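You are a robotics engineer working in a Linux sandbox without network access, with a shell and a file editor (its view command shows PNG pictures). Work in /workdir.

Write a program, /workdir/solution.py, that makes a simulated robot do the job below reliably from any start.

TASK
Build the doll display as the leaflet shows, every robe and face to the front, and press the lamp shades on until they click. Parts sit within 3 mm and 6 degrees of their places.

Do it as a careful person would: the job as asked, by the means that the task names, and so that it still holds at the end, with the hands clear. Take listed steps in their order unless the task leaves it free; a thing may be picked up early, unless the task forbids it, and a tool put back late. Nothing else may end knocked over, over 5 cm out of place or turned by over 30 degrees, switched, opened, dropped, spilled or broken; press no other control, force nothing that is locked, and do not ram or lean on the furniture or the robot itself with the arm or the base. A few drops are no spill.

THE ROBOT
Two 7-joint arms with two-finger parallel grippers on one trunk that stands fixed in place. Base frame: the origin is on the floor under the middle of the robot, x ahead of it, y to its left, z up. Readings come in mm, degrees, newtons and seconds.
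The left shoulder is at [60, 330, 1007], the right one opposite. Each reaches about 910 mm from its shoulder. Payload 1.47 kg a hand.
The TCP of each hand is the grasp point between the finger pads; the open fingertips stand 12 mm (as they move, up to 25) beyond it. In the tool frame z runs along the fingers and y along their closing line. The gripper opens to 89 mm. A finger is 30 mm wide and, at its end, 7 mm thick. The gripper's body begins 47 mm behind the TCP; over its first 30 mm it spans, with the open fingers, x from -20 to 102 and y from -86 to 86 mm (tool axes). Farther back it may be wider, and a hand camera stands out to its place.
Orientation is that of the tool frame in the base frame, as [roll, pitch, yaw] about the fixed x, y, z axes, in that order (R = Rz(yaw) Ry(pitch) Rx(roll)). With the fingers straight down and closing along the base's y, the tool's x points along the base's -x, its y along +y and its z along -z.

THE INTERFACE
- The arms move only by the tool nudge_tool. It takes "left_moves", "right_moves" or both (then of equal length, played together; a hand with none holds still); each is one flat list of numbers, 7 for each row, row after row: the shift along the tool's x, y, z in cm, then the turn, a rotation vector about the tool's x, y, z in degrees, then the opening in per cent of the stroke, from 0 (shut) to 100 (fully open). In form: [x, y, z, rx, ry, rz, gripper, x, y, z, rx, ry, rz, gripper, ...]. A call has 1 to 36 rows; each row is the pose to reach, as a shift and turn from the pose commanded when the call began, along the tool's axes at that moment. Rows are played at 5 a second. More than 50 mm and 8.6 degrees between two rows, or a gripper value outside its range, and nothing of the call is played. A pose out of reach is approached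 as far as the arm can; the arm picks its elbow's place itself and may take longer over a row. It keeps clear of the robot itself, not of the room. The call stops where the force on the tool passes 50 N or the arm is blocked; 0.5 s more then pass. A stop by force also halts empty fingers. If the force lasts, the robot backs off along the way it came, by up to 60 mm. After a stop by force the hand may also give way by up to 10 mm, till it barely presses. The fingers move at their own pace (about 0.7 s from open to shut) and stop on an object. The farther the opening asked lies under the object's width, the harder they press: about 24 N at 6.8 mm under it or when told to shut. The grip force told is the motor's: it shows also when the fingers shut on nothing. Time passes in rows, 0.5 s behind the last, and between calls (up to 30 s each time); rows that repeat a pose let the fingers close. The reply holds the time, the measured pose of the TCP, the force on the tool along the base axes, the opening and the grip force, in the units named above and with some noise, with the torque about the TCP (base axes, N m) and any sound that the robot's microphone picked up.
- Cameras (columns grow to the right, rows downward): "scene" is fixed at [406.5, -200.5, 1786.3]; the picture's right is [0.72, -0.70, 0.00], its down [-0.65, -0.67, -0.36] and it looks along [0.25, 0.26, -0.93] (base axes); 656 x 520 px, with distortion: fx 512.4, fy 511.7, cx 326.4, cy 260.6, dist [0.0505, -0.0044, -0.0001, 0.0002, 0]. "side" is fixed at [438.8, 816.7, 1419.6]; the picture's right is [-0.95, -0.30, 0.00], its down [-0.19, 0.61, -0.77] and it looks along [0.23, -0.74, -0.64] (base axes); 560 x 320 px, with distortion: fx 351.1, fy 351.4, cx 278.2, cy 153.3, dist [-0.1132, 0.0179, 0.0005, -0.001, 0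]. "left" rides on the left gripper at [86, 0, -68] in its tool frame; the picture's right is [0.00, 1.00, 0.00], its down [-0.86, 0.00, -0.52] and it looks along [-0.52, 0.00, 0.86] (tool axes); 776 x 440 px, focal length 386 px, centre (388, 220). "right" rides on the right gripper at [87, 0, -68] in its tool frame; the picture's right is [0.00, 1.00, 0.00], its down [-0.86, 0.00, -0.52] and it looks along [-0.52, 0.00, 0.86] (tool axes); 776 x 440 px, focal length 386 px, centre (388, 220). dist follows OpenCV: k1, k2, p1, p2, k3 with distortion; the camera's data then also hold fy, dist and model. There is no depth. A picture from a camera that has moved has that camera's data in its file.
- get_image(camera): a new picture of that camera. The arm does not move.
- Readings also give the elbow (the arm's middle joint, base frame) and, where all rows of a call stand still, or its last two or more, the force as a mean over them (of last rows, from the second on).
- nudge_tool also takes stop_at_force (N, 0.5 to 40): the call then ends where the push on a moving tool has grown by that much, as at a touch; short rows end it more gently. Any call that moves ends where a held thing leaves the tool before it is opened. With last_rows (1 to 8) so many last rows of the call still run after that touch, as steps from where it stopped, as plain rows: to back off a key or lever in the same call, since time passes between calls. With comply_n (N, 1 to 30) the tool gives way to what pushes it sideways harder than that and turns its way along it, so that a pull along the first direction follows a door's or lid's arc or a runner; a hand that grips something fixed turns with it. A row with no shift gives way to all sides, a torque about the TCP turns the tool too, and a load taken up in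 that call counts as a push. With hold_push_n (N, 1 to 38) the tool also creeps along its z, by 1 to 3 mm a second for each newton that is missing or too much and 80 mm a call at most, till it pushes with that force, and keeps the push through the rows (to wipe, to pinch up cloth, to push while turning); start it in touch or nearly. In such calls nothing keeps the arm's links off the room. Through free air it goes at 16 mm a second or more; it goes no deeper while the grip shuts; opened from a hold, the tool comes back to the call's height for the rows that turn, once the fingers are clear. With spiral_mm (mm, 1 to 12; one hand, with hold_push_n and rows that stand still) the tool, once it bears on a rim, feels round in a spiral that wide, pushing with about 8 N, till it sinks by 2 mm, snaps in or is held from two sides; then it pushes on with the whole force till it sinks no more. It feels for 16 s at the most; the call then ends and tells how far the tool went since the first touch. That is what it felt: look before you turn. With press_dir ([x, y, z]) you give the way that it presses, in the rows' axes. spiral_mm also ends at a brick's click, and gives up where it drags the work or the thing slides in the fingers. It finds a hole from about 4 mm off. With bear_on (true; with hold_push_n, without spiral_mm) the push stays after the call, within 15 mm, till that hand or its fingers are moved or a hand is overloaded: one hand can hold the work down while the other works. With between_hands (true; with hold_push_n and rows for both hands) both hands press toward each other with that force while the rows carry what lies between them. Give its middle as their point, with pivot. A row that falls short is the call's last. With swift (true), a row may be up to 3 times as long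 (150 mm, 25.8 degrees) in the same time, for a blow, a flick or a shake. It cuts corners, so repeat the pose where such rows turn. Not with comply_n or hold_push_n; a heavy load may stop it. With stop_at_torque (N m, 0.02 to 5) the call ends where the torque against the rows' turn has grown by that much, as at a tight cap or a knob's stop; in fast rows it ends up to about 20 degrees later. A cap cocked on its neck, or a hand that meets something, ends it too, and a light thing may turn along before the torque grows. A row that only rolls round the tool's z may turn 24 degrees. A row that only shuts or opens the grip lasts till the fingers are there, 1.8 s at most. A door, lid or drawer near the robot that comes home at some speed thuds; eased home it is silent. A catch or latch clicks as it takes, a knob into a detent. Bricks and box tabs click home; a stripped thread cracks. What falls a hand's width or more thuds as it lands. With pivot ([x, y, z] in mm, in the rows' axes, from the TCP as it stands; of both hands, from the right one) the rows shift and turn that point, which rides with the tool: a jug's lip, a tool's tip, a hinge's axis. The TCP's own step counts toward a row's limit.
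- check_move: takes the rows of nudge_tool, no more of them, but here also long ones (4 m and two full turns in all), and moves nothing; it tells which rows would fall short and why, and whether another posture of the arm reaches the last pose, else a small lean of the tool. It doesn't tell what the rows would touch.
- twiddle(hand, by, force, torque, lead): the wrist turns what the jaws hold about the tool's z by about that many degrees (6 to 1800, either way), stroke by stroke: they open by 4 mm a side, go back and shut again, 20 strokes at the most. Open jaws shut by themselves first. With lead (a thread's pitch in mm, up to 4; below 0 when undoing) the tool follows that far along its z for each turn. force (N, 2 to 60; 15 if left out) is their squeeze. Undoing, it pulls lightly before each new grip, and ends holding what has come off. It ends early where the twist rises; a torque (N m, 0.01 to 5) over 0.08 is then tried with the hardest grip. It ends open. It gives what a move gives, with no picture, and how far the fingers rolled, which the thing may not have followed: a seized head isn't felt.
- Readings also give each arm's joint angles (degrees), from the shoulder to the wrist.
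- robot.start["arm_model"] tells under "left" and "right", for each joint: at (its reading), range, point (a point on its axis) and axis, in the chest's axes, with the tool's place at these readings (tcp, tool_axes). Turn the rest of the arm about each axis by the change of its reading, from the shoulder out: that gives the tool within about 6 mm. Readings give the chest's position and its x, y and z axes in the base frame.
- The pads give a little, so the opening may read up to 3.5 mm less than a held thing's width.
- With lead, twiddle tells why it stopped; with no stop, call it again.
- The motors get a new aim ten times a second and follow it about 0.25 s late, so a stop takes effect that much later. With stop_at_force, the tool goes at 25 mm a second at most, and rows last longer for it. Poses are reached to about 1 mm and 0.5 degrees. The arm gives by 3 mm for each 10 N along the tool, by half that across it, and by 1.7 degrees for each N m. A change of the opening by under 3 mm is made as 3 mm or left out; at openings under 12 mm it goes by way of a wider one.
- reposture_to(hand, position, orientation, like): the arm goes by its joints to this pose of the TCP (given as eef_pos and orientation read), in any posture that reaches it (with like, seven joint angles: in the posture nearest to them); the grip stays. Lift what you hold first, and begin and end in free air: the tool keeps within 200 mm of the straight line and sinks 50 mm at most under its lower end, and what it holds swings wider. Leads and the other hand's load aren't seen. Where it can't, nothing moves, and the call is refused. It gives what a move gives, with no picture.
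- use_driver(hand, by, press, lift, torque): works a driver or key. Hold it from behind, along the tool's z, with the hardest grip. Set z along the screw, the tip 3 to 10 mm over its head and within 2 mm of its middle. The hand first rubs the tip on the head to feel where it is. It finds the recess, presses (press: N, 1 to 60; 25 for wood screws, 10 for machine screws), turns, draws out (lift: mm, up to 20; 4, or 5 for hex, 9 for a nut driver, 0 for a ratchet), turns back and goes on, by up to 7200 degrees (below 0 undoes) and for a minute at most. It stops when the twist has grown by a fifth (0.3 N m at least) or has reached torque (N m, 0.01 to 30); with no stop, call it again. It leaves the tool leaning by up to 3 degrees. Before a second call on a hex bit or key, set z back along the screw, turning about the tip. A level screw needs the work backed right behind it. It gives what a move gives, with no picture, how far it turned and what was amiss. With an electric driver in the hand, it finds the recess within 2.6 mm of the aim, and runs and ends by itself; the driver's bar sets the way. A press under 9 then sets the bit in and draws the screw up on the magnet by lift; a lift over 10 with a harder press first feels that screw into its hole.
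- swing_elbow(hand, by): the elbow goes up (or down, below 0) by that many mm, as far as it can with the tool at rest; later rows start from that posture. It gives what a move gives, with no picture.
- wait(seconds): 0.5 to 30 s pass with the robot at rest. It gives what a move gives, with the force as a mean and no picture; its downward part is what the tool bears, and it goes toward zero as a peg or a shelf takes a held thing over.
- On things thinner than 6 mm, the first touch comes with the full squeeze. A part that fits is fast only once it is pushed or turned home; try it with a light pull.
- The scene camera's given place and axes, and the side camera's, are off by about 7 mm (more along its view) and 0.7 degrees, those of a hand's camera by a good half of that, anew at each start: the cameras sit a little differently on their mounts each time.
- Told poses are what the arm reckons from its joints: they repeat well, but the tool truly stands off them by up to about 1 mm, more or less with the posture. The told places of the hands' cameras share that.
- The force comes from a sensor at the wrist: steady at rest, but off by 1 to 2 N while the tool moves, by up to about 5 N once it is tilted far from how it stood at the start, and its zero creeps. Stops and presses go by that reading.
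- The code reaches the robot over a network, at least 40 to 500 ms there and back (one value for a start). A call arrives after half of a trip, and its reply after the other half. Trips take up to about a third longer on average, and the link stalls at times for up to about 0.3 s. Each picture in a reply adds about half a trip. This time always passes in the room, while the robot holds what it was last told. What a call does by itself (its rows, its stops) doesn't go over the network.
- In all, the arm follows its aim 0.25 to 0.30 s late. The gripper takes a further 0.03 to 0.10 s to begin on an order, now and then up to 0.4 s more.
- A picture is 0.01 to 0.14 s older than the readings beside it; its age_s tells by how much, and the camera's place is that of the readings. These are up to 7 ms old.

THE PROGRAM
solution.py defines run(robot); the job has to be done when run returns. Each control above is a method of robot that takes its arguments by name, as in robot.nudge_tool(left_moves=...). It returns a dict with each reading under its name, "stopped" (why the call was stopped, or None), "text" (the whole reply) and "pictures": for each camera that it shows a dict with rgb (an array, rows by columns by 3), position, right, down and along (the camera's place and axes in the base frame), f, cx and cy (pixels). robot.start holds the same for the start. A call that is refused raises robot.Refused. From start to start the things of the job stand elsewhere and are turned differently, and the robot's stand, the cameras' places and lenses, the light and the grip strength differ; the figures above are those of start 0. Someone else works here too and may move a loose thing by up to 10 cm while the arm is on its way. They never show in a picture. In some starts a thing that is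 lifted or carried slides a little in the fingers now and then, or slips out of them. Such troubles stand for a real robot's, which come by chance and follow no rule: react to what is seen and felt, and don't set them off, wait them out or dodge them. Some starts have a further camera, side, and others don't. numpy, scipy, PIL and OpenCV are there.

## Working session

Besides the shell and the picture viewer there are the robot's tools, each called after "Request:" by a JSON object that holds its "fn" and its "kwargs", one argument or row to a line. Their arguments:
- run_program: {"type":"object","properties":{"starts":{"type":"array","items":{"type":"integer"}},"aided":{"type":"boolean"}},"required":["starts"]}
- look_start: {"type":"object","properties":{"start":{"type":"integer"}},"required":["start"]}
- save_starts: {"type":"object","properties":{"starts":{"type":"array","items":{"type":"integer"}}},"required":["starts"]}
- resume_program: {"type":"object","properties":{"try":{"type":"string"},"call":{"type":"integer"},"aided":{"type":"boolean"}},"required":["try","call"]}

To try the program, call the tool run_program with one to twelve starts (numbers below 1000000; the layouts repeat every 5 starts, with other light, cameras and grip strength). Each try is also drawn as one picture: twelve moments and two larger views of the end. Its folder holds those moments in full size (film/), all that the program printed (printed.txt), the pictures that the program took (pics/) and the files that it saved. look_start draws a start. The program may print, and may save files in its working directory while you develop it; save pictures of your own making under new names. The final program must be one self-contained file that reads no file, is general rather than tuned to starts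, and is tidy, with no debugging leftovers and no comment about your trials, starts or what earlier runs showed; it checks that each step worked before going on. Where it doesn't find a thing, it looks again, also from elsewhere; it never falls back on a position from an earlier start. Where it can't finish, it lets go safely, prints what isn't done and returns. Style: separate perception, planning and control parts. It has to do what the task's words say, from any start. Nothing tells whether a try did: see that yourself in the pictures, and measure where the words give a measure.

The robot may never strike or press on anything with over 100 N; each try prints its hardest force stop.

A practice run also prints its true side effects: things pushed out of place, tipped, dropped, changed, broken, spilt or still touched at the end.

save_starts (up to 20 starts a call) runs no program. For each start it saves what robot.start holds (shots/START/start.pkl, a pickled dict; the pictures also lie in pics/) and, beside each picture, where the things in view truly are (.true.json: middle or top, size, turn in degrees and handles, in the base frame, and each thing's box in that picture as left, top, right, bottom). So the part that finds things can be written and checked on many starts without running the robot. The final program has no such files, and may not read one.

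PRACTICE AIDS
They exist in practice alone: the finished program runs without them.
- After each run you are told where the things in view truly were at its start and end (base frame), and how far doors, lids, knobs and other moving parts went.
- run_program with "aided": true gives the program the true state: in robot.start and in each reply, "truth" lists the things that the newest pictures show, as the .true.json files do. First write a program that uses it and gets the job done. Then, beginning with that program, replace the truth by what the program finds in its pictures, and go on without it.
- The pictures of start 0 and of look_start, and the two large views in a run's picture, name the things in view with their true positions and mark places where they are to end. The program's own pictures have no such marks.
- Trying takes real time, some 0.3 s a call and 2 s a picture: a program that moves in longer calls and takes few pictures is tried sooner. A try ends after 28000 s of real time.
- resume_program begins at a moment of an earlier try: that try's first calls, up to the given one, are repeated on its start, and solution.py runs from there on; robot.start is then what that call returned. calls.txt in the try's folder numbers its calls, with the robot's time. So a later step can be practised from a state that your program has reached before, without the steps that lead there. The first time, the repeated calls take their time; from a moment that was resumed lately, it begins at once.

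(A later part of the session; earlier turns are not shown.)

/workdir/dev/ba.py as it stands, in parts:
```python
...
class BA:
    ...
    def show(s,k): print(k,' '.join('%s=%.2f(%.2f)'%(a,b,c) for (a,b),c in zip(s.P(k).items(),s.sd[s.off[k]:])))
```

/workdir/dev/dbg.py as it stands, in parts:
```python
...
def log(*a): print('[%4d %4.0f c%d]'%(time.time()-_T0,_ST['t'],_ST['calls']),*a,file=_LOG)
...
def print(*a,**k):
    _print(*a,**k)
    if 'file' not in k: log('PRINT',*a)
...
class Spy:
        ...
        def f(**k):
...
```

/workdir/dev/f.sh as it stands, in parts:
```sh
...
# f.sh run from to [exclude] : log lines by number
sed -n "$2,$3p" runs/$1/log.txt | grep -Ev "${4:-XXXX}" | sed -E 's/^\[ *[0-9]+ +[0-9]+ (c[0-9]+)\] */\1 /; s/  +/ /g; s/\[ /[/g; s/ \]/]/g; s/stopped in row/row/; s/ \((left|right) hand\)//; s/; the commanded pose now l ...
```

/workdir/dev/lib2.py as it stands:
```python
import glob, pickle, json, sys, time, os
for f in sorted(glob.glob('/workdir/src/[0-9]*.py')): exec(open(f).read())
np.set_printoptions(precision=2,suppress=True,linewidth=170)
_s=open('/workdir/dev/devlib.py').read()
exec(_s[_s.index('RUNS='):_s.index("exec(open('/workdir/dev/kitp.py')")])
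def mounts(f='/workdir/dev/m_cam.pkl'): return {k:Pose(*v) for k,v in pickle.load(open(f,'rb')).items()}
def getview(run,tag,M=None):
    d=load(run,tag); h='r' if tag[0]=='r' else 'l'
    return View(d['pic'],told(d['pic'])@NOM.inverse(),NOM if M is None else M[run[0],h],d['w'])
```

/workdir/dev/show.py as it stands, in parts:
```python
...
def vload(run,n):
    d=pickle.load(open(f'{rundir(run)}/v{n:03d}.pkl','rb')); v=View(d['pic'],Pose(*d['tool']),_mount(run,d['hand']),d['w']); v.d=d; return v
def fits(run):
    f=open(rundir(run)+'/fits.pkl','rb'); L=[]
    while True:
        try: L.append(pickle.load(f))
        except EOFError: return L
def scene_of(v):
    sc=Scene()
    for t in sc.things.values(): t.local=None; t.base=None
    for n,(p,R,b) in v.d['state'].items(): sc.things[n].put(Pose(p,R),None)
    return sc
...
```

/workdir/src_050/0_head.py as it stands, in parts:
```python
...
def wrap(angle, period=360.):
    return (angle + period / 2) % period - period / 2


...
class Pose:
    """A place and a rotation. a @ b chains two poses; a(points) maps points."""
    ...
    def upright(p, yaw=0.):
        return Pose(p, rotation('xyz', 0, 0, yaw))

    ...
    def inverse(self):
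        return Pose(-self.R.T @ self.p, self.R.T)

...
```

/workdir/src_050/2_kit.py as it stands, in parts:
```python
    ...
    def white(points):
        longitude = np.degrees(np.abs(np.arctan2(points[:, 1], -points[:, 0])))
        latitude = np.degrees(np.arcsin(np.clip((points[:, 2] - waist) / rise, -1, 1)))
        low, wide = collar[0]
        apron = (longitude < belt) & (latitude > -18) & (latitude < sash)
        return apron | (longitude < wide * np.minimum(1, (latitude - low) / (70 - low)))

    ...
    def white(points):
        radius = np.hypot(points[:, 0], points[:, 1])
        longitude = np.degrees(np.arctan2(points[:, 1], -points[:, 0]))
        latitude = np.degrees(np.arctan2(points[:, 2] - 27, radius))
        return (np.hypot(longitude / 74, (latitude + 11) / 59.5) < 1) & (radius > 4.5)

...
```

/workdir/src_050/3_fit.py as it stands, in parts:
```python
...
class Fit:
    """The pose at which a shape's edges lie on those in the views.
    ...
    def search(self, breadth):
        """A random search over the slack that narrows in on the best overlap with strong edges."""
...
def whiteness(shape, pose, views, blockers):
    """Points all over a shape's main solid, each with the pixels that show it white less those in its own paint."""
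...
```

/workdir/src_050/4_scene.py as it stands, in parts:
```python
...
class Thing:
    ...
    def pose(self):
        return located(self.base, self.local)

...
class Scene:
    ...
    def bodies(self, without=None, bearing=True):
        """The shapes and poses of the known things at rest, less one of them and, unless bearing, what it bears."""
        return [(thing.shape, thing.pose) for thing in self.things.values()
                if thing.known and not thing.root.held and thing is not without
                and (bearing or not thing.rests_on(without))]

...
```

View /workdir/runs/050_start113/film.png

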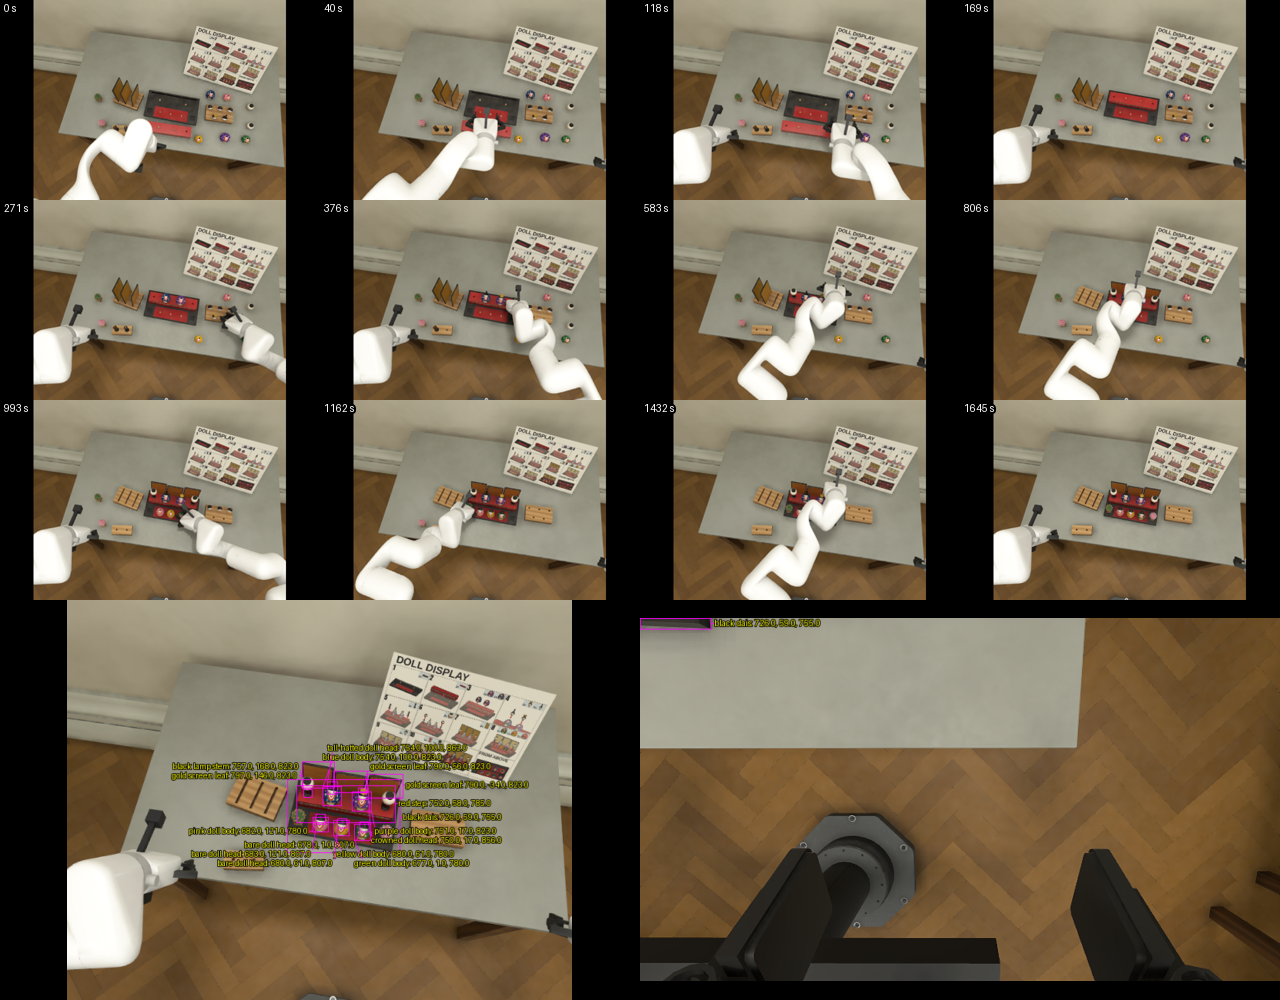

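```bash
cd /workdir && sed -n '301,372p' runs/050_start113/log.txt | sed -E 's/\[ *[0-9]+ +[0-9]+ (c[0-9]+)\] */\1 /; s/  +/ /g; s/stopped in row/row/; s/; the commanded.*//' | grep -v "right leaf\|left leaf" | cut -c1-150; grep -n "def touch" -A22 src/5_plan.py; grep -n "UPRIGHT\|LEAF = \|play" src/[0-2]*.py | head -20
```

```text
c332 ===== middle leaf 1
c332 plan middle leaf left (78,39) (-2,47) dais [794.7 58.7 754. ] -2.0 grip [ 0.8 0. 155.3] [180. -40. 0.] 
c338 look 80 l [744. 320.5 936. ] (78,39) w88.8 ag63
c338 fit middle leaf [80] OK 0.94/302 d [-0.1 0.6 -1.6] [-0. 2.4 -0.1] at [743.4 317.3 744.4] [-0. 3.6 77.9] 
c341 look 81 l [745.5 327.8 900.8] (78,39) w88.8 ag67
c341 fit middle leaf [81] OK 0.92/418 d [-0.1 0.6 -3.1] [ 0.1 0.1 -0. ] at [743.2 317.8 742.9] [ 0.1 3.6 77.9] 
c343 fingers 0 w86.0 [745.4 327.7 901.2] F [ 0. 0. -0.9]
c344 lifted [ 0. 0.1 -1.4]
c345 look 82 l [743.5 318.2 923.3] (78,43) w86.0 ag65
c345 fit middle leaf held [82] OK 0.87/452 d [-0.3 -0.4 -0.8] [ 0.1 0.4 -0. ] at [743.2 318. 766.9] [ 0.1 0.2 77.9] 
c345 plan middle leaf left (78,43) (-2,49) dais [794.7 58.7 754. ] -2.0 grip [ -0.5 -0.1 156.4] [180. -42.9 0.1] 
c348 look 83 l [ 738.1 60.5 1060.8] (-2,49) w86.0 ag73
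c348 fit middle leaf held [83] OK 0.87/455 d [ 0.1 0.2 -0.3] [ 0.1 -0. -0.1] at [754.8 59.7 905. ] [-0.1 -6. -2. ] 
c348 fit dais [83] OK 0.76/93 d [-1.3 0.7 -0.5] [-0. -0. -0.] at [725.1 61.7 739.5] [-0. -0. -2.] 
c348 plan middle leaf left (-2,49) (-2,49) dais [793.4 59.3 754. ] -2.0 grip [ -0.4 -0.1 156.7] [179.9 -42.9 0.3] 
c352 look 84 l [776.7 60.2 921.6] (-2,49) w86.0 ag69
c352 fit middle leaf held [84] OK 0.80/418 d [0.1 0.1 0.2] [ 0. -0.1 -0. ] at [793.6 59.5 766. ] [-0.1 -6. -2. ] 
c352 fit dais [83, 84] OK 0.70/94 d [ 1.3 -0. -0.7] [-0. 0. 0.] at [726.4 61.7 739.3] [-0. 0. -2.] 
c352 plan middle leaf left (-2,49) (-2,50) dais [794.7 59.3 754. ] -2.0 grip [ -0.4 -0.1 156.7] [179.9 -42.9 0.3] 
c352 insert middle leaf goal [775.2 59.9 909.5] sink 8.0
c354 nudge l 10 {'stop_at_force': 6} [775.5 60.1 909.7] F [-0.4 0.1 -0.7] w86.0 
c354 inserted, tool-goal [0.3 0.2 0.2] F [-0.4 0.1 -0.7]
c355 fingers 88.8 w88.8 [775.5 60.2 909.5] F [-0.1 -0.1 -0.6]
c357 look 85 l [775.3 59.7 936. ] (-2,50) w88.8 ag68
c357 fit middle leaf [85] OK 0.93/295 d [-0.2 0.7 0. ] [-0. 2. 0.] at [794.2 60.1 746. ] [-0. 2. -1.8] 
c357 PLACED middle leaf seated True turn 0.1
c357 ===== middle leaf 2
c363 look 86 l [786.3 58.8 957.4] (-2,45) w88.8 ag88
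c363 fit middle leaf [86] OK 0.92/215 d [-0.1 0.2 0. ] [-0. -0.3 -0. ] at [793.5 59.3 746. ] [-0. 1.7 -1.8] 
c364 fingers 0 w0.0 [786.4 58.9 957.6] F [-0.4 0. -0.7]
c365 nudge l 12 {'stop_at_force': 4} [803.3 58.9 924.5] F [-0.1 -0.1 -0.5] w0.0 
c366 nudge l 14 {'stop_at_force': 4} [794.9 59.4 924.3] F [ 0. 0.1 -0.7] w0.0 
c368 fingers 88.8 w88.8 [794.6 59. 954. ] F [-0.3 -0.1 -1. ]
c370 look 87 l [794.5 59.2 935.7] (-2,45) w88.8 ag89
c370 fit middle leaf [87] OK 0.85/206 d [ 0.7 0.4 -0. ] [-0. 2.3 0. ] at [794.2 59.7 746. ] [-0. 2.3 -1.8] 
c370 PLACED middle leaf seated True turn 0.2
c370 ===== middle leaf 3
c373 look 88 l [787.2 60.7 958.1] (-2,45) w88.8 ag88
c373 fit middle leaf [88] OK 0.80/187 d [-0. 0. 0.] [-0. -0.6 0. ] at [794.2 59.7 746. ] [-0. 1.8 -1.8] 
c374 fingers 0 w0.0 [787.3 60.7 958.1] F [-0.3 0.1 -0.8]
c375 nudge l 12 {'stop_at_force': 4} [804.3 58.9 924.3] F [-0.1 0. -0.5] w0.0 
c376 nudge l 15 {'stop_at_force': 4} [795. 59.7 923.6] F [-0.4 -0.1 -0.7] w0.0 
c378 fingers 88.8 w88.8 [795.2 59.9 954.1] F [-0.3 -0.1 -0.8]
c380 look 89 l [794.8 59.6 935.7] (-2,45) w88.8 ag88
c380 fit middle leaf [89] OK 0.87/302 d [ 0. -0. 0.] [-0. -1.6 -0.2] at [794.2 59.7 746. ] [-0. -1.6 -2. ] 
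c380 PLACED middle leaf seated True turn -0.0
c380 ===== middle leaf 4
c383 look 90 l [787.1 60.3 958.8] (-2,45) w88.8 ag88
c383 fit middle leaf [90] OK 0.74/207 d [ 0. -0. 0.] [0. 0.2 0. ] at [794.2 59.7 746. ] [-0. -1.3 -2. ] 
c384 fingers 0 w0.0 [787.1 60.3 958.1] F [-0.2 -0.3 -0.6]
c385 nudge l 12 {'stop_at_force': 4} [771.6 59.4 923.6] F [-0.1 -0.1 -0.7] w0.0 
c386 nudge l 13 {'stop_at_force': 4} [778.8 59.1 923.7] F [-0.4 -0.1 -0.5] w0.0 
c388 fingers 88.8 w88.8 [779.2 59.2 954.1] F [-0.2 -0.1 -0.8]
c390 look 91 l [779.3 59.2 936.3] (-2,45) w88.8 ag86
c390 fit middle leaf [91] OK 0.74/227 d [0.5 0.3 0. ] [-0. -1.5 -0.1] at [794.4 59.2 746. ] [-0. -1.5 -2.1] 
c390 PLACED middle leaf seated True turn -0.1
c390 ===== middle leaf 5
c393 look 92 l [787.6 59.6 958.5] (-2,45) w88.8 ag88
314:    def touch(self, point):
315-        """An arm, its posture and the tool's pose at which the shut fingers touch a point of the display."""
316-        terrain, tool = Terrain(self.scene.bodies()), pointing(point, leaning(self.scene.dais.pose.yaw, 45))
317-        options = [(arm, *self.posture(arm.chain, tool.shifted(30 * UP), tool, terrain)) for arm in self.arms]
318-        arm, _, posture = min(options, key=lambda option: option[1] + np.linalg.norm(option[0].pose.p - point) / 100)
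319-        return arm, posture, tool
320-
321-    def routes(self, arm, goal):
322-        """Ways over the things to a tool pose, or to as near above it as is clear; low and short ways first."""
323-        held = self.scene.held_by(arm)
324-        terrain, cloud = Terrain(self.scene.bodies()), hand_cloud(round(arm.width))
325-        if held:
326-            cloud = np.concatenate([cloud] + [pose(points) for shape, pose in self.scene.load(held, held.local)
327-                                              for points in (shape.points[::3], shape.spots[0])])
328-        start, arrival, routes = arm.pose, arm.chain.follow(arm.joints, goal), []
329-        clouds = [np.r_[cloud, arm.chain.bulk(q)]
330-                  for q in np.linspace(arm.joints, arm.joints if arrival is None else arrival, 9)]
331-        detours = [(x, y) for x in (580, 650) for y in range(-250, 450, 130)] if held else []
332-        for via in [(start.p[:2] + goal.p[:2]) / 2] + detours:
333-            corners = np.array([start.p[:2], via, goal.p[:2]])
334-            along = np.r_[0, np.cumsum(np.linalg.norm(np.diff(corners, axis=0), axis=1) + 1e-3)]
335-            shares = np.linspace(0, 1, 2 + int(max(along[-1] / 22, np.linalg.norm(start.turn_to(goal)) / 5)))
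336-            poses = [start.toward(goal, share) for share in shares]
src/0_head.py:1:"""Builds the doll display of the leaflet with two arms and their hand cameras.
src/2_kit.py:6:UPRIGHT = 1.3   # the greatest lean that counts as none
src/2_kit.py:142:    play: float = 0            # how far it may tip forward or back where it stands
src/2_kit.py:179:LEAF = Kind(leaf_shape(), 2, Jaws(85.5, OPEN), ((143, 0, -1, 7), (143, 2, -1, 5), (146, 2, -1, 5)),
src/2_kit.py:181:            sides=(20, 0, np.inf), tilt=40, blind=50, entry=14, keyed=True, play=4, repose=90)
```

```bash
cd /workdir && python3 dev/show.py 050_start118 "121:right bare head,122:right bare head,123:right bare head,124:right bare head,125:right bare head,157:right bare head" 1 3; sed -n 470,488p runs/050_start118/log.txt | sed -E 's/\[ *[0-9]+ +[0-9]+ (c[0-9]+)\] */\1 /; s/  +/ /g' | cut -c1-140
```

```text
c509 lifted [-0.7 0.4 -0.1]
c510 look 121 r [ 744.2 -263.3 817.2] (-16,45) w25.2 ag89
c510 fit right bare head held [121] OK 0.93/126 d [ 0.2 0.3 -0.3] [-0. -0.4 -0. ] at [ 750.7 -265.4 770.6] [ -0. -0.4 -16.1] 
c513 look 122 r [630.1 3.5 852.5] (-2,45) w25.2 ag107
c513 fit right bare head held [122] OK 0.97/130 d [0.2 0.1 0.1] [ 0.1 -0.3 -0. ] at [636.9 3.4 805.9] [ 0.4 -0.4 -2.3] 
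c513 fit green body [122] OK 0.98/181 d [-0.2 -0.6 0. ] [ 0. 0. -0.] at [677.5 0.9 760. ] [ 0. 0. -2.3] 
c517 look 123 r [670.6 0.5 851.7] (-2,44) w23.9 ag107
c517 fit right bare head held [123] OK 0.95/120 d [-1.2 -0.1 0.5] [-0.2 0.1 11.2] at [676. -0.1 805.5] [-0.4 0. 9. ] 
c517 fit green body [122, 123] OK 0.98/209 d [-0. -0. 0.] [-0. 0. -0.1] at [677.4 0.8 760. ] [-0. 0. -2.4] 
c521 look 124 r [672.4 2. 851.5] (-13,44) w23.9 ag111
c521 fit right bare head held [124] OK 0.91/115 d [0.1 0. 0.2] [-0. -0.2 0.1] at [677.6 0.6 805.1] [-0.1 -0.1 -2.1] 
c521 fit green body [122, 123, 124] OK 0.98/236 d [ 0. -0. 0.] [-0. 0. -0.1] at [677.4 0.8 760. ] [-0. 0. -2.4] 
c521 insert right bare head goal [672.4 2.1 830.6] sink 0.0
c523 nudge r 27 {'stop_at_force': 6} [672.4 1.9 830.2] F [-1. 0.5 0.4] w23.9 stopped in row 21 (right hand): FORCE; the commanded pose now l
c523 inserted, tool-goal [-0. -0.2 -0.4] F [-1. 0.5 0.4]
c524 fingers 35 w34.3 [672.4 1.9 830.2] F [-0.8 0.5 -0.4]
c526 look 125 r [672.1 1.8 865.1] (-14,44) w34.3 ag111
c526 fit right bare head [125] OK 0.76/89 d [ 0.1 -0.2 0. ] [ 0.1 -0. 0.3] at [677.6 0.3 783.7] [-0.1 -0.2 -2.2] 
c526 PLACED right bare head seated True turn 0.3
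```

View /tmp/a.png

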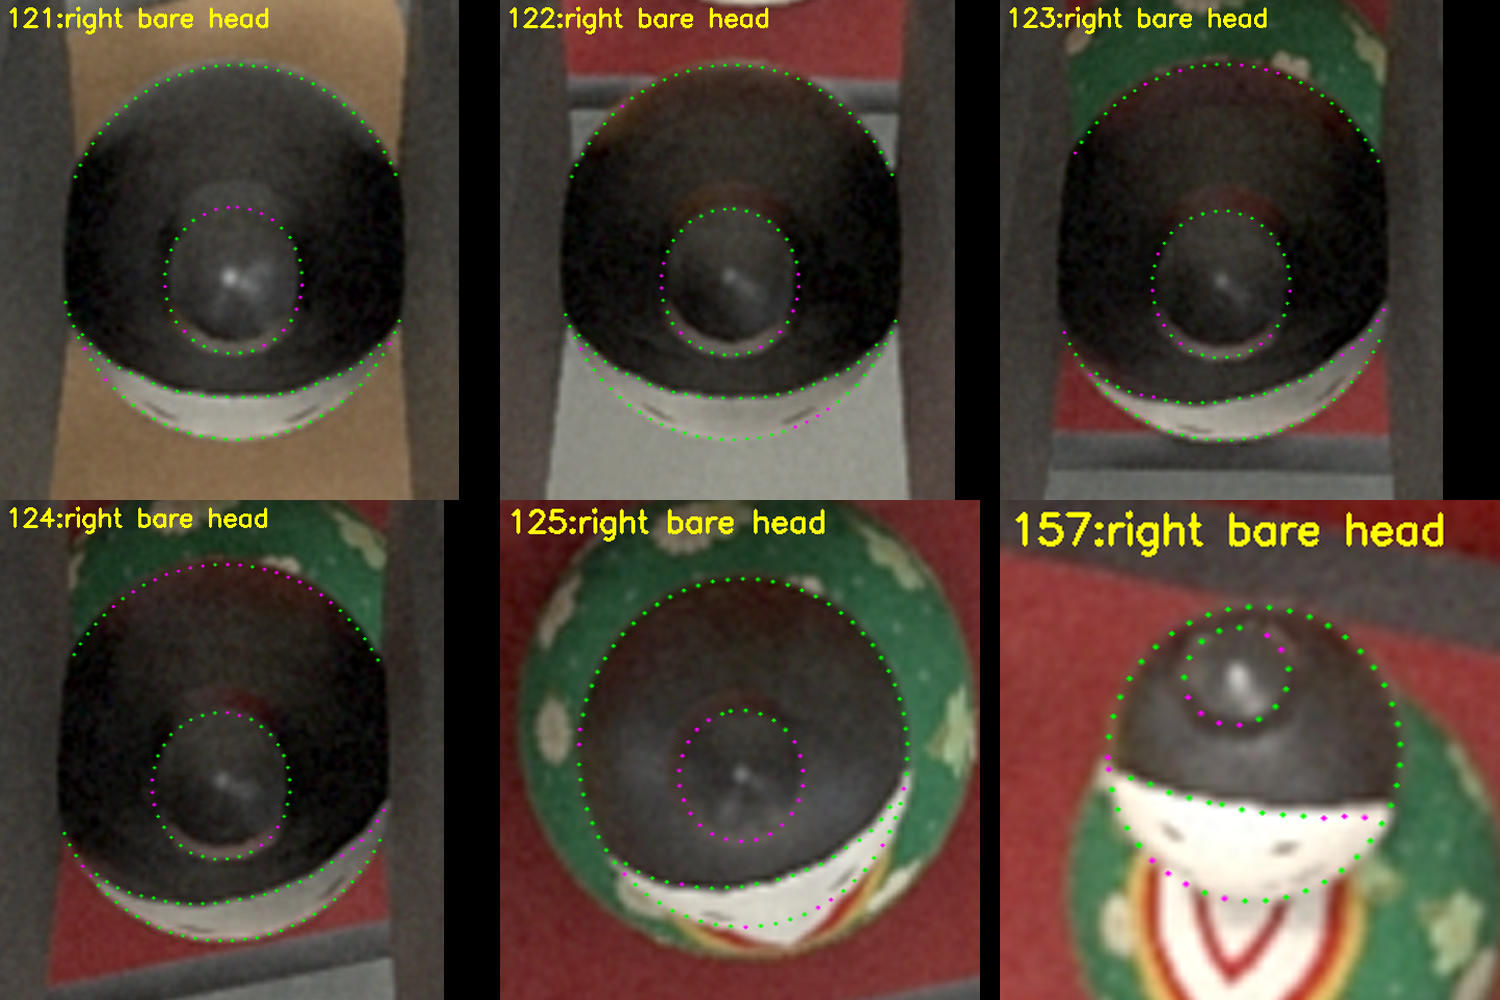

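```bash
cd /workdir && cat dev/yaw.py | head -30; grep -n "def head_shape" -A32 src/2_kit.py; grep -n "^class Mark" -B1 -A14 src/1_solids.py
```

```text
import sys,re,glob,numpy as np,collections
S=collections.defaultdict(list)
for d in sorted(sum([glob.glob('runs/%s*'%r) for r in sys.argv[1:]],[])):
    L=open(d+'/log.txt').read().split('\n'); insp=False
    for i,l in enumerate(L):
        if '=====' in l: insp='inspect' in l
        m=re.search(r'(c\d+)\] +fit (.*(body|head)) (held)? \[([\d, ]+)\] (\w+) (\S+) d \[(.*?)\] \[(.*?)\] at \[(.*?)\] \[(.*?)\] TRUE.*yaw (\S+)',l)
        if not m: continue
        k='insp' if insp else 'placed' if 'PLACED' in L[i+1] else 'held' if m.group(4) and 'insert' in ''.join(L[i+1:i+4]) else None
        e=float(m.group(11).split()[2])-float(m.group(12))
        if k: S[(k,re.sub('left |right |middle ','',m.group(2)))].append(e)
for k in sorted(S): v=np.array(S[k]); print(k,len(v),'mean %.1f sd %.1f'%(v.mean(),v.std()),np.round(np.sort(v)[[0,1,-2,-1]],1))
54:def head_shape(headgear, marks):
55-    hairline = [(0, -70), (45, -58), (70, -32), (75.6, -10), (72.1, 6), (62, 24), (40, 40.8), (20, 47), (0, 49.5)]
56-
57-    def white(points):
58-        radius = np.hypot(points[:, 0], points[:, 1])
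59-        longitude = np.degrees(np.arctan2(points[:, 1], -points[:, 0]))
60-        latitude = np.degrees(np.arctan2(points[:, 2] - 27, radius))
61-        return (np.hypot(longitude / 74, (latitude + 11) / 59.5) < 1) & (radius > 4.5)
62-
63-    return Shape([lathe(arc(12.6, 27, 12.6), 'black'), lathe([(2.6, 0), (4, 3), (4, 16)], 'wood', count=16), *headgear],
64-                 [motif(12.6, 27, 12.6, hairline, LIGHT), *marks], white)
65-
66-
67-def bare_head_shape():
68-    return head_shape([lathe(arc(4.7, 42, 4.7), 'black', DARK, count=16)],
69-                      [Mark(ring(4.25, 44.5, count=20), UP, LIGHT)])
70-
71-
72-def hatted_head_shape():
73-    return head_shape([lathe([(8, 38), (4.06, 47)], 'black', DARK, count=20),
74-                       box((5.4, 7), (-3.15, 3.15), (41, 62.4), 'black', DARK)],
75-                      [Mark(ring(4.06, 47, count=24), UP, LIGHT), frame((5.4, 7), (-3.15, 3.15), 62.4, LIGHT)])
76-
77-
78-def crowned_head_shape():
79-    star = ring(1, 49.9, count=24)
80-    star[:, :2] *= np.resize([11.75, 10.25, 8.8, 10.25], 25)[:, None]
81-    return head_shape([lathe([(5, 39), (11.4, 49.9)], 'gold', None, count=6)], [Mark(star, UP, unit([1, 0.8, 0]))])
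82-
83-
84-def stem_shape():
85-    return Shape([lathe([(2.8, 0), (4.2, 3), (4.2, 13)], 'wood', count=16),
86-                  lathe([(11.85, 13), (11.85, 15.9), (5.5, 19)], 'black', DARK),
43-
44:class Mark:
45-    """A painted edge or a rim. Seen from outside, the side that has the tone lies left of its points' way.
46-
47-    It shows where the sine of the viewing angle is over grazing.
48-    """
49-
50-    def __init__(self, points, normals, tone, grazing=0.25):
51-        self.points, self.tone, self.grazing = np.asarray(points, float), tone, grazing
52-        self.normals = np.broadcast_to(unit(normals), self.points.shape)
53-
54-
55-class Shape:
56-    """Solids and marks, true to within roughness. white tells which points of the surface are painted over in white."""
57-
58-    def __init__(self, solids, marks=(), white=None, roughness=0.45):
```

```bash
cd /workdir && cat > dev/y2.py <<'E'
import sys; ARGS=sys.argv[1:]
exec(open('/workdir/dev/show.py').read().split("if __name__")[0])
run,name=ARGS[:2]
for nm,ns,p,R,s in fits(run):
    if nm!=name: continue
    V=[vload(run,n) for n in ns]; sc=scene_of(V[-1]); t=sc.things[nm]; pose=Pose(p,R); held=V[-1].d['state'][nm][2] in('left','right')
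    bl=[] if held else sc.bodies(t); out=[]
    for d in (-6,0,6,12):
        g=pose@Pose.upright((0,0,0),d); f=Fit(t.shape,g,V,[.5,.5,.5,.3,.3,10],bl,g.R,(0,0,27)); out.append('%.1f(%.2f)'%(f.pose.yaw,f.score))
    points,pixels=whiteness(t.shape,pose,V,bl); A=np.arange(-20,21); W=[pixels@t.shape.white((pose@Pose.upright((0,0,0),a)).inverse()(points)) for a in A]
    W=gaussian_filter1d(np.array(W),2)
    print(ns,held,'was %.1f'%pose.yaw,out,'white %.1f'%(pose.yaw+A[np.argmax(W)]))
E
export OMP_NUM_THREADS=1; python3 dev/y2.py 050_start118 "right bare head";  python3 dev/y2.py 050_start118 "left bare head"; python3 dev/y2.py 050_start118 "middle bare head"; ls runs/050_start118 | grep -v "^v[0-9]\|^state"; ls runs/050_start118/film | head -5
```

```text
[119] False was -16.0 ['-16.7(0.78)', '-16.4(0.78)', '-16.0(0.77)', '-15.6(0.77)'] white -15.0
[120] False was -16.1 ['-16.9(0.92)', '-16.8(0.91)', '-16.6(0.91)', '-16.5(0.91)'] white -18.1
[121] True was -16.1 ['-16.5(0.93)', '-16.3(0.92)', '-16.1(0.93)', '-16.0(0.93)'] white -18.1
[122] True was -2.3 ['-3.2(0.97)', '-3.0(0.97)', '-2.8(0.97)', '-2.6(0.96)'] white -8.3
[123] True was 9.0 ['13.1(0.94)', '13.3(0.94)', '13.6(0.95)', '13.8(0.94)'] white 5.0
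[124] True was -2.1 ['2.1(0.93)', '2.2(0.93)', '2.6(0.93)', '2.8(0.94)'] white -7.1
[125] False was -2.2 ['1.5(0.77)', '1.8(0.76)', '2.1(0.77)', '2.3(0.78)'] white 1.8
[156, 157, 158, 155] False was -1.8 ['1.9(0.84)', '2.1(0.84)', '2.2(0.84)', '2.3(0.84)'] white 0.2
[107] False was 16.9 ['18.6(0.78)', '19.0(0.78)', '19.4(0.78)', '19.9(0.78)'] white 19.9
[108] False was 17.0 ['19.0(0.88)', '19.2(0.88)', '19.3(0.86)', '19.4(0.87)'] white 19.0
[109] True was 17.1 ['19.3(0.90)', '19.4(0.90)', '19.6(0.90)', '19.8(0.90)'] white 20.1
[110] True was -2.5 ['0.1(0.96)', '0.3(0.96)', '0.5(0.96)', '0.7(0.95)'] white 0.5
[111] True was -2.5 ['-0.2(0.99)', '0.0(0.99)', '0.2(0.99)', '0.4(0.99)'] white 0.5
[112] False was -0.7 ['-0.8(0.85)', '-0.7(0.85)', '-0.4(0.85)', '-0.2(0.85)'] white 1.3
[155, 156, 157, 158] False was -0.9 ['-0.8(0.85)', '-0.7(0.85)', '-0.7(0.85)', '-0.5(0.85)'] white 1.1
[113] False was 1.3 ['1.2(0.77)', '1.5(0.77)', '1.8(0.77)', '2.2(0.78)'] white 3.3
[114] False was 1.3 ['1.3(0.90)', '1.4(0.90)', '1.5(0.90)', '1.7(0.90)'] white 1.3
[115] True was 1.2 ['1.1(0.91)', '1.3(0.91)', '1.5(0.91)', '1.7(0.91)'] white 2.2
[116] True was -2.2 ['-2.1(0.95)', '-2.0(0.96)', '-1.8(0.95)', '-1.6(0.95)'] white -5.2
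[117] True was -2.5 ['-2.4(0.96)', '-2.2(0.96)', '-2.0(0.96)', '-1.8(0.96)'] white -2.5
[118] False was -2.4 ['-2.6(0.79)', '-2.3(0.79)', '-2.1(0.79)', '-1.7(0.79)'] white -1.4
[156, 157, 155, 158] False was -2.4 ['-2.6(0.82)', '-2.5(0.83)', '-2.4(0.83)', '-2.3(0.83)'] white -0.4
calls.txt
film
film.png
fits.pkl
log.txt
mount_left.pkl
mount_right.pkl
pics
printed.txt
solution.py
00_0s.png
01_44s.png
02_94s.png
03_133s.png
04_188s.png
```

```bash
cd /workdir && grep -lc "TRUE" runs/*/log.txt | tr '\n' ' ' | sed 's/runs\///g; s/\/log.txt//g'; cat > dev/y3.py <<'E'
import sys; ARGS=sys.argv[1:]
exec(open('/workdir/dev/show.py').read().split("if __name__")[0])
import collections
S=collections.defaultdict(list)
for run in ARGS:
  for nm,ns,p,R,s in fits(run):
    if not('head' in nm or 'body' in nm) or 'block' in nm or s<.5 or None in ns: continue
    V=[vload(run,n) for n in ns]; T=V[-1].d['truth']
    if isinstance(T,dict): T=T.get('things')
    if not T or nm not in V[-1].d['state']: continue
    sc=scene_of(V[-1]); t=sc.things[nm]; pose=Pose(p,R); held=V[-1].d['state'][nm][2] in('left','right')
    if pose.tilt>8: continue
    c=pose(t.shape.centre); L=[x for x in T if nm.split()[-1] in x['name'] and np.linalg.norm(np.array(x['centre'])-c)<12]
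    if not L: continue
    true=wrap(L[0]['yaw']+90); bl=[] if held else sc.bodies(t)
    f=Fit(t.shape,pose,V,[.5,.5,.5,.3,.3,6],bl,pose.R,(0,0,t.shape.centre[2]))
    kind=nm.split()[-2] if 'head' in nm else ('big' if nm.split()[0] in('blue','purple') else 'small')
    S[kind,'held' if held else 'insp' if len(ns)>3 else 'rest' if len(ns)==1 else 'base'].append((wrap(pose.yaw-true),wrap(f.pose.yaw-true)))
for k in sorted(S):
    v=np.array(S[k]); print(k,len(v),'old mean %.1f sd %.1f max %.1f | new mean %.1f sd %.1f max %.1f'%(v[:,0].mean(),v[:,0].std(),np.abs(v[:,0]).max(),v[:,1].mean(),v[:,1].std(),np.abs(v[:,1]).max()))
E
```

```text
012_start1 013_start1 014_start1 015_start1 016_start1 019_start1 020_start1 022_start1 023_start1 024_start1 025_start0 025_start1 029_start30 029_start31 029_start32 029_start33 029_start34 030_start31 031_start31 032_start35 032_start36 032_start37 032_start38 032_start39 032_start40 032_start41 032_start42 033_start37 034_start40 035_start37 036_start43 036_start44 036_start45 036_start46 036_start47 036_start48 036_start49 036_start50 036_start51 036_start52 037_start53 037_start54 037_start55 037_start56 037_start57 037_start58 038_start59 038_start60 038_start61 038_start62 040_start69 040_start70 040_start71 040_start72 041_start73 041_start74 041_start75 041_start76 043_start87 043_start89 044_start87 044_start90 
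```

```bash
cd /workdir && export OMP_NUM_THREADS=1; timeout 280 python3 dev/y3.py 036_start43 036_start44 036_start45 036_start46 036_start47 036_start48 036_start49 037_start53 > /tmp/o1.txt 2>&1 & cd /workdir; OMP_NUM_THREADS=1 timeout 280 python3 dev/y3.py 037_start54 037_start55 037_start56 037_start57 037_start58 038_start59 038_start60 038_start61 > /tmp/o2.txt 2>&1; wait; cat /tmp/o1.txt; echo; cat /tmp/o2.txt
```

```text
('bare', 'held') 73 old mean -1.4 sd 4.6 max 28.1 | new mean -0.7 sd 4.2 max 27.4
('bare', 'insp') 72 old mean -0.6 sd 1.4 max 5.1 | new mean -0.5 sd 0.8 max 2.2
('bare', 'rest') 89 old mean -1.6 sd 13.7 max 47.8 | new mean -1.1 sd 12.5 max 44.3
('big', 'base') 15 old mean -0.9 sd 0.5 max 1.7 | new mean -1.2 sd 0.8 max 2.8
('big', 'held') 48 old mean -2.5 sd 9.0 max 45.8 | new mean -2.6 sd 9.4 max 47.7
('big', 'insp') 22 old mean -1.0 sd 0.5 max 2.0 | new mean -0.6 sd 0.5 max 1.6
('big', 'rest') 60 old mean -0.8 sd 0.5 max 1.8 | new mean -0.6 sd 0.5 max 2.2
('crowned', 'held') 22 old mean -0.2 sd 0.3 max 0.9 | new mean -0.1 sd 0.3 max 0.5
('crowned', 'insp') 29 old mean -0.5 sd 0.3 max 0.8 | new mean -0.4 sd 0.5 max 2.0
('crowned', 'rest') 21 old mean -0.4 sd 0.5 max 1.1 | new mean -0.1 sd 0.4 max 0.8
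('hatted', 'held') 21 old mean 1.1 sd 0.8 max 2.6 | new mean 0.2 sd 0.6 max 1.7
('hatted', 'insp') 29 old mean 0.3 sd 0.4 max 1.6 | new mean -0.3 sd 0.5 max 1.4
('hatted', 'rest') 21 old mean 1.0 sd 0.8 max 2.7 | new mean -0.2 sd 0.6 max 1.4
('small', 'base') 23 old mean -0.6 sd 0.5 max 1.5 | new mean -0.6 sd 0.6 max 1.9
('small', 'held') 74 old mean -0.5 sd 0.4 max 1.7 | new mean -0.6 sd 0.4 max 1.6
('small', 'insp') 63 old mean -0.4 sd 0.5 max 1.7 | new mean -0.5 sd 0.6 max 2.7
('small', 'rest') 95 old mean -0.5 sd 0.4 max 1.7 | new mean -0.6 sd 0.4 max 1.5

('bare', 'base') 6 old mean -0.5 sd 0.5 max 1.3 | new mean -1.1 sd 0.5 max 2.0
('bare', 'held') 52 old mean -0.9 sd 1.2 max 4.2 | new mean -0.5 sd 1.2 max 4.1
('bare', 'insp') 302 old mean -0.8 sd 1.3 max 7.0 | new mean -0.9 sd 0.9 max 4.8
('bare', 'rest') 52 old mean -1.0 sd 1.2 max 4.4 | new mean -0.5 sd 0.8 max 2.0
('big', 'base') 10 old mean -1.3 sd 0.5 max 1.8 | new mean -1.3 sd 0.7 max 2.5
('big', 'held') 45 old mean -0.7 sd 0.7 max 2.9 | new mean -0.9 sd 0.7 max 1.7
('big', 'insp') 34 old mean -1.4 sd 0.1 max 1.6 | new mean -1.1 sd 0.3 max 1.7
('big', 'rest') 58 old mean -0.9 sd 0.6 max 2.8 | new mean -0.8 sd 0.6 max 2.3
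('crowned', 'held') 16 old mean 11.1 sd 23.5 max 60.7 | new mean 11.2 sd 23.3 max 59.7
('crowned', 'insp') 49 old mean -0.8 sd 0.4 max 2.2 | new mean -0.5 sd 0.5 max 1.9
('crowned', 'rest') 21 old mean 11.2 sd 23.8 max 60.5 | new mean 11.5 sd 23.6 max 60.4
('hatted', 'held') 18 old mean 0.9 sd 0.6 max 1.9 | new mean 0.0 sd 0.5 max 0.9
('hatted', 'insp') 37 old mean 0.8 sd 0.2 max 1.1 | new mean 0.2 sd 0.6 max 2.5
('hatted', 'rest') 19 old mean 0.8 sd 0.6 max 2.0 | new mean -0.4 sd 0.5 max 1.0
('small', 'base') 16 old mean -0.8 sd 0.4 max 1.7 | new mean -0.6 sd 0.9 max 2.6
('small', 'held') 102 old mean -1.0 sd 0.7 max 2.2 | new mean -1.0 sd 0.6 max 2.0
('small', 'insp') 249 old mean -0.5 sd 0.9 max 3.9 | new mean -0.3 sd 0.8 max 3.1
('small', 'rest') 88 old mean -3.1 sd 19.0 max 178.5 | new mean -3.1 sd 18.9 max 177.5
```

```bash
cd /workdir && for r in runs/04[2-9]* runs/050*; do python3 - $r <<'E'
import sys,re
L=open(sys.argv[1]+'/log.txt').read().split('\n'); out=[]; cur=None
for i,l in enumerate(L):
    m=re.search(r'===== (.*) (\d+)$',l)
    if m: cur=m.group(1); seq=[]; push=False
    if cur and 'leaf' in cur:
        m=re.search(r'fit '+cur+r'  \[\d+\] \w+ .* at \[.*?\] \[(.*?)\]',l)
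        if m: e=[float(x) for x in m.group(1).split()]; seq.append(e[1]*(1 if abs(e[2])<90 else -1))
        if 'fingers 0 w0' in l: push=True
        if 'PLACED' in l and push and len(seq)>1: out.append('%s %.1f>%.1f'%(cur[0],seq[0],seq[-1]))
if out: print(sys.argv[1][5:],' | '.join(out))
E
done
```

```text
042_start77 r 1.8>-2.2 | r -1.8>1.2 | l 1.6>0.1 | m -2.6>-0.3
042_start78 l 1.4>2.1 | l 1.7>2.1 | l 1.8>-0.3 | r 1.4>-0.3
042_start80 r -2.7>-0.3 | m 1.8>-0.4 | l 2.0>1.9 | l 1.9>-0.2
042_start81 r 3.0>-0.3 | l 2.2>-0.5 | r 2.6>-0.4 | l 2.4>0.1
042_start82 r 1.5>-0.4 | l 1.2>-0.3 | m 1.2>-0.0
042_start83 r 2.5>3.0 | r 2.7>-0.5 | m 3.0>0.0
042_start84 r 2.4>2.8 | r 2.8>-0.5 | l 1.2>-0.3 | m 1.6>-0.4
042_start85 l 1.9>0.0 | m -3.3>-0.4
042_start86 r 1.4>0.0 | l 3.1>0.2 | r 3.1>0.1 | l 3.4>0.2 | m -2.9>-0.2
043_start87 l -0.3>-0.4
045_start91 r -2.1>-0.1 | l 1.5>-0.6
045_start92 r 1.6>0.0
045_start93 r 1.1>-0.1 | m 1.4>-0.0
045_start94 r 3.0>0.1 | m 0.8>3.7
045_start96 r 2.0>-0.5
047_start100 r 2.1>-0.0 | l 1.6>2.3 | l 2.0>-0.3
047_start101 l 2.1>-0.6 | m -2.8>-0.1
047_start95 l 1.3>-0.3
047_start97 r 2.7>-0.1 | l 1.4>-1.3 | l -1.1>2.4 | l 2.3>-0.0 | m 1.1>-1.8 | m -1.8>-2.8 | m -2.8>0.1
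047_start98 r -2.6>-0.5 | m 1.4>-1.2 | m -2.1>-2.6 | m -2.4>-0.5
047_start99 r -2.7>-0.5 | l 2.7>-0.4
048_start102 l 2.9>0.1
048_start103 r 2.5>-0.2 | l 2.1>-0.1
048_start104 r 1.5>-1.6 | r -1.3>-1.3 | r -1.3>-1.1 | r -1.5>2.3 | r 2.0>0.4
048_start105 r -12.8>-12.9
048_start106 l 2.0>-0.4
048_start107 l 1.4>0.1 | m -7.3>2.7 | r 2.1>0.1 | m 2.3>0.1
049_start108 l 2.1>-0.3 | m 2.5>0.3
049_start109 l 2.1>-0.0
049_start110 r 2.6>0.0 | m -1.6>-1.9 | m -1.9>0.1
049_start111 l 1.2>-1.8 | l -1.5>-1.6 | l -1.5>1.8 | l 1.5>0.0 | m 1.3>-1.7 | m -1.4>1.8 | m 1.5>0.1
049_start112 r 2.1>0.1 | l -0.9>-1.7 | l -1.7>-0.1
049_start113 m -7.5>3.3 | m 3.5>0.2
050_start113 m 1.7>2.3 | m 1.8>-1.6 | m -1.3>-1.5 | m -1.5>-1.7 | m -1.6>-1.7 | m -2.0>-1.6 | m -1.8>-1.7 | m -1.9>-1.8 | r 0.8>0.4 | r 1.0>0.5
050_start114 r 3.3>0.3 | l 2.4>-0.0
050_start115 r 2.2>0.1 | m -3.3>-0.3
050_start116 r 2.6>0.1 | l 2.0>-0.1 | m 1.4>0.2
050_start117 r 0.9>-0.4 | l 1.3>-0.3
050_start118 l 1.9>-0.7 | m 1.2>-0.3
```

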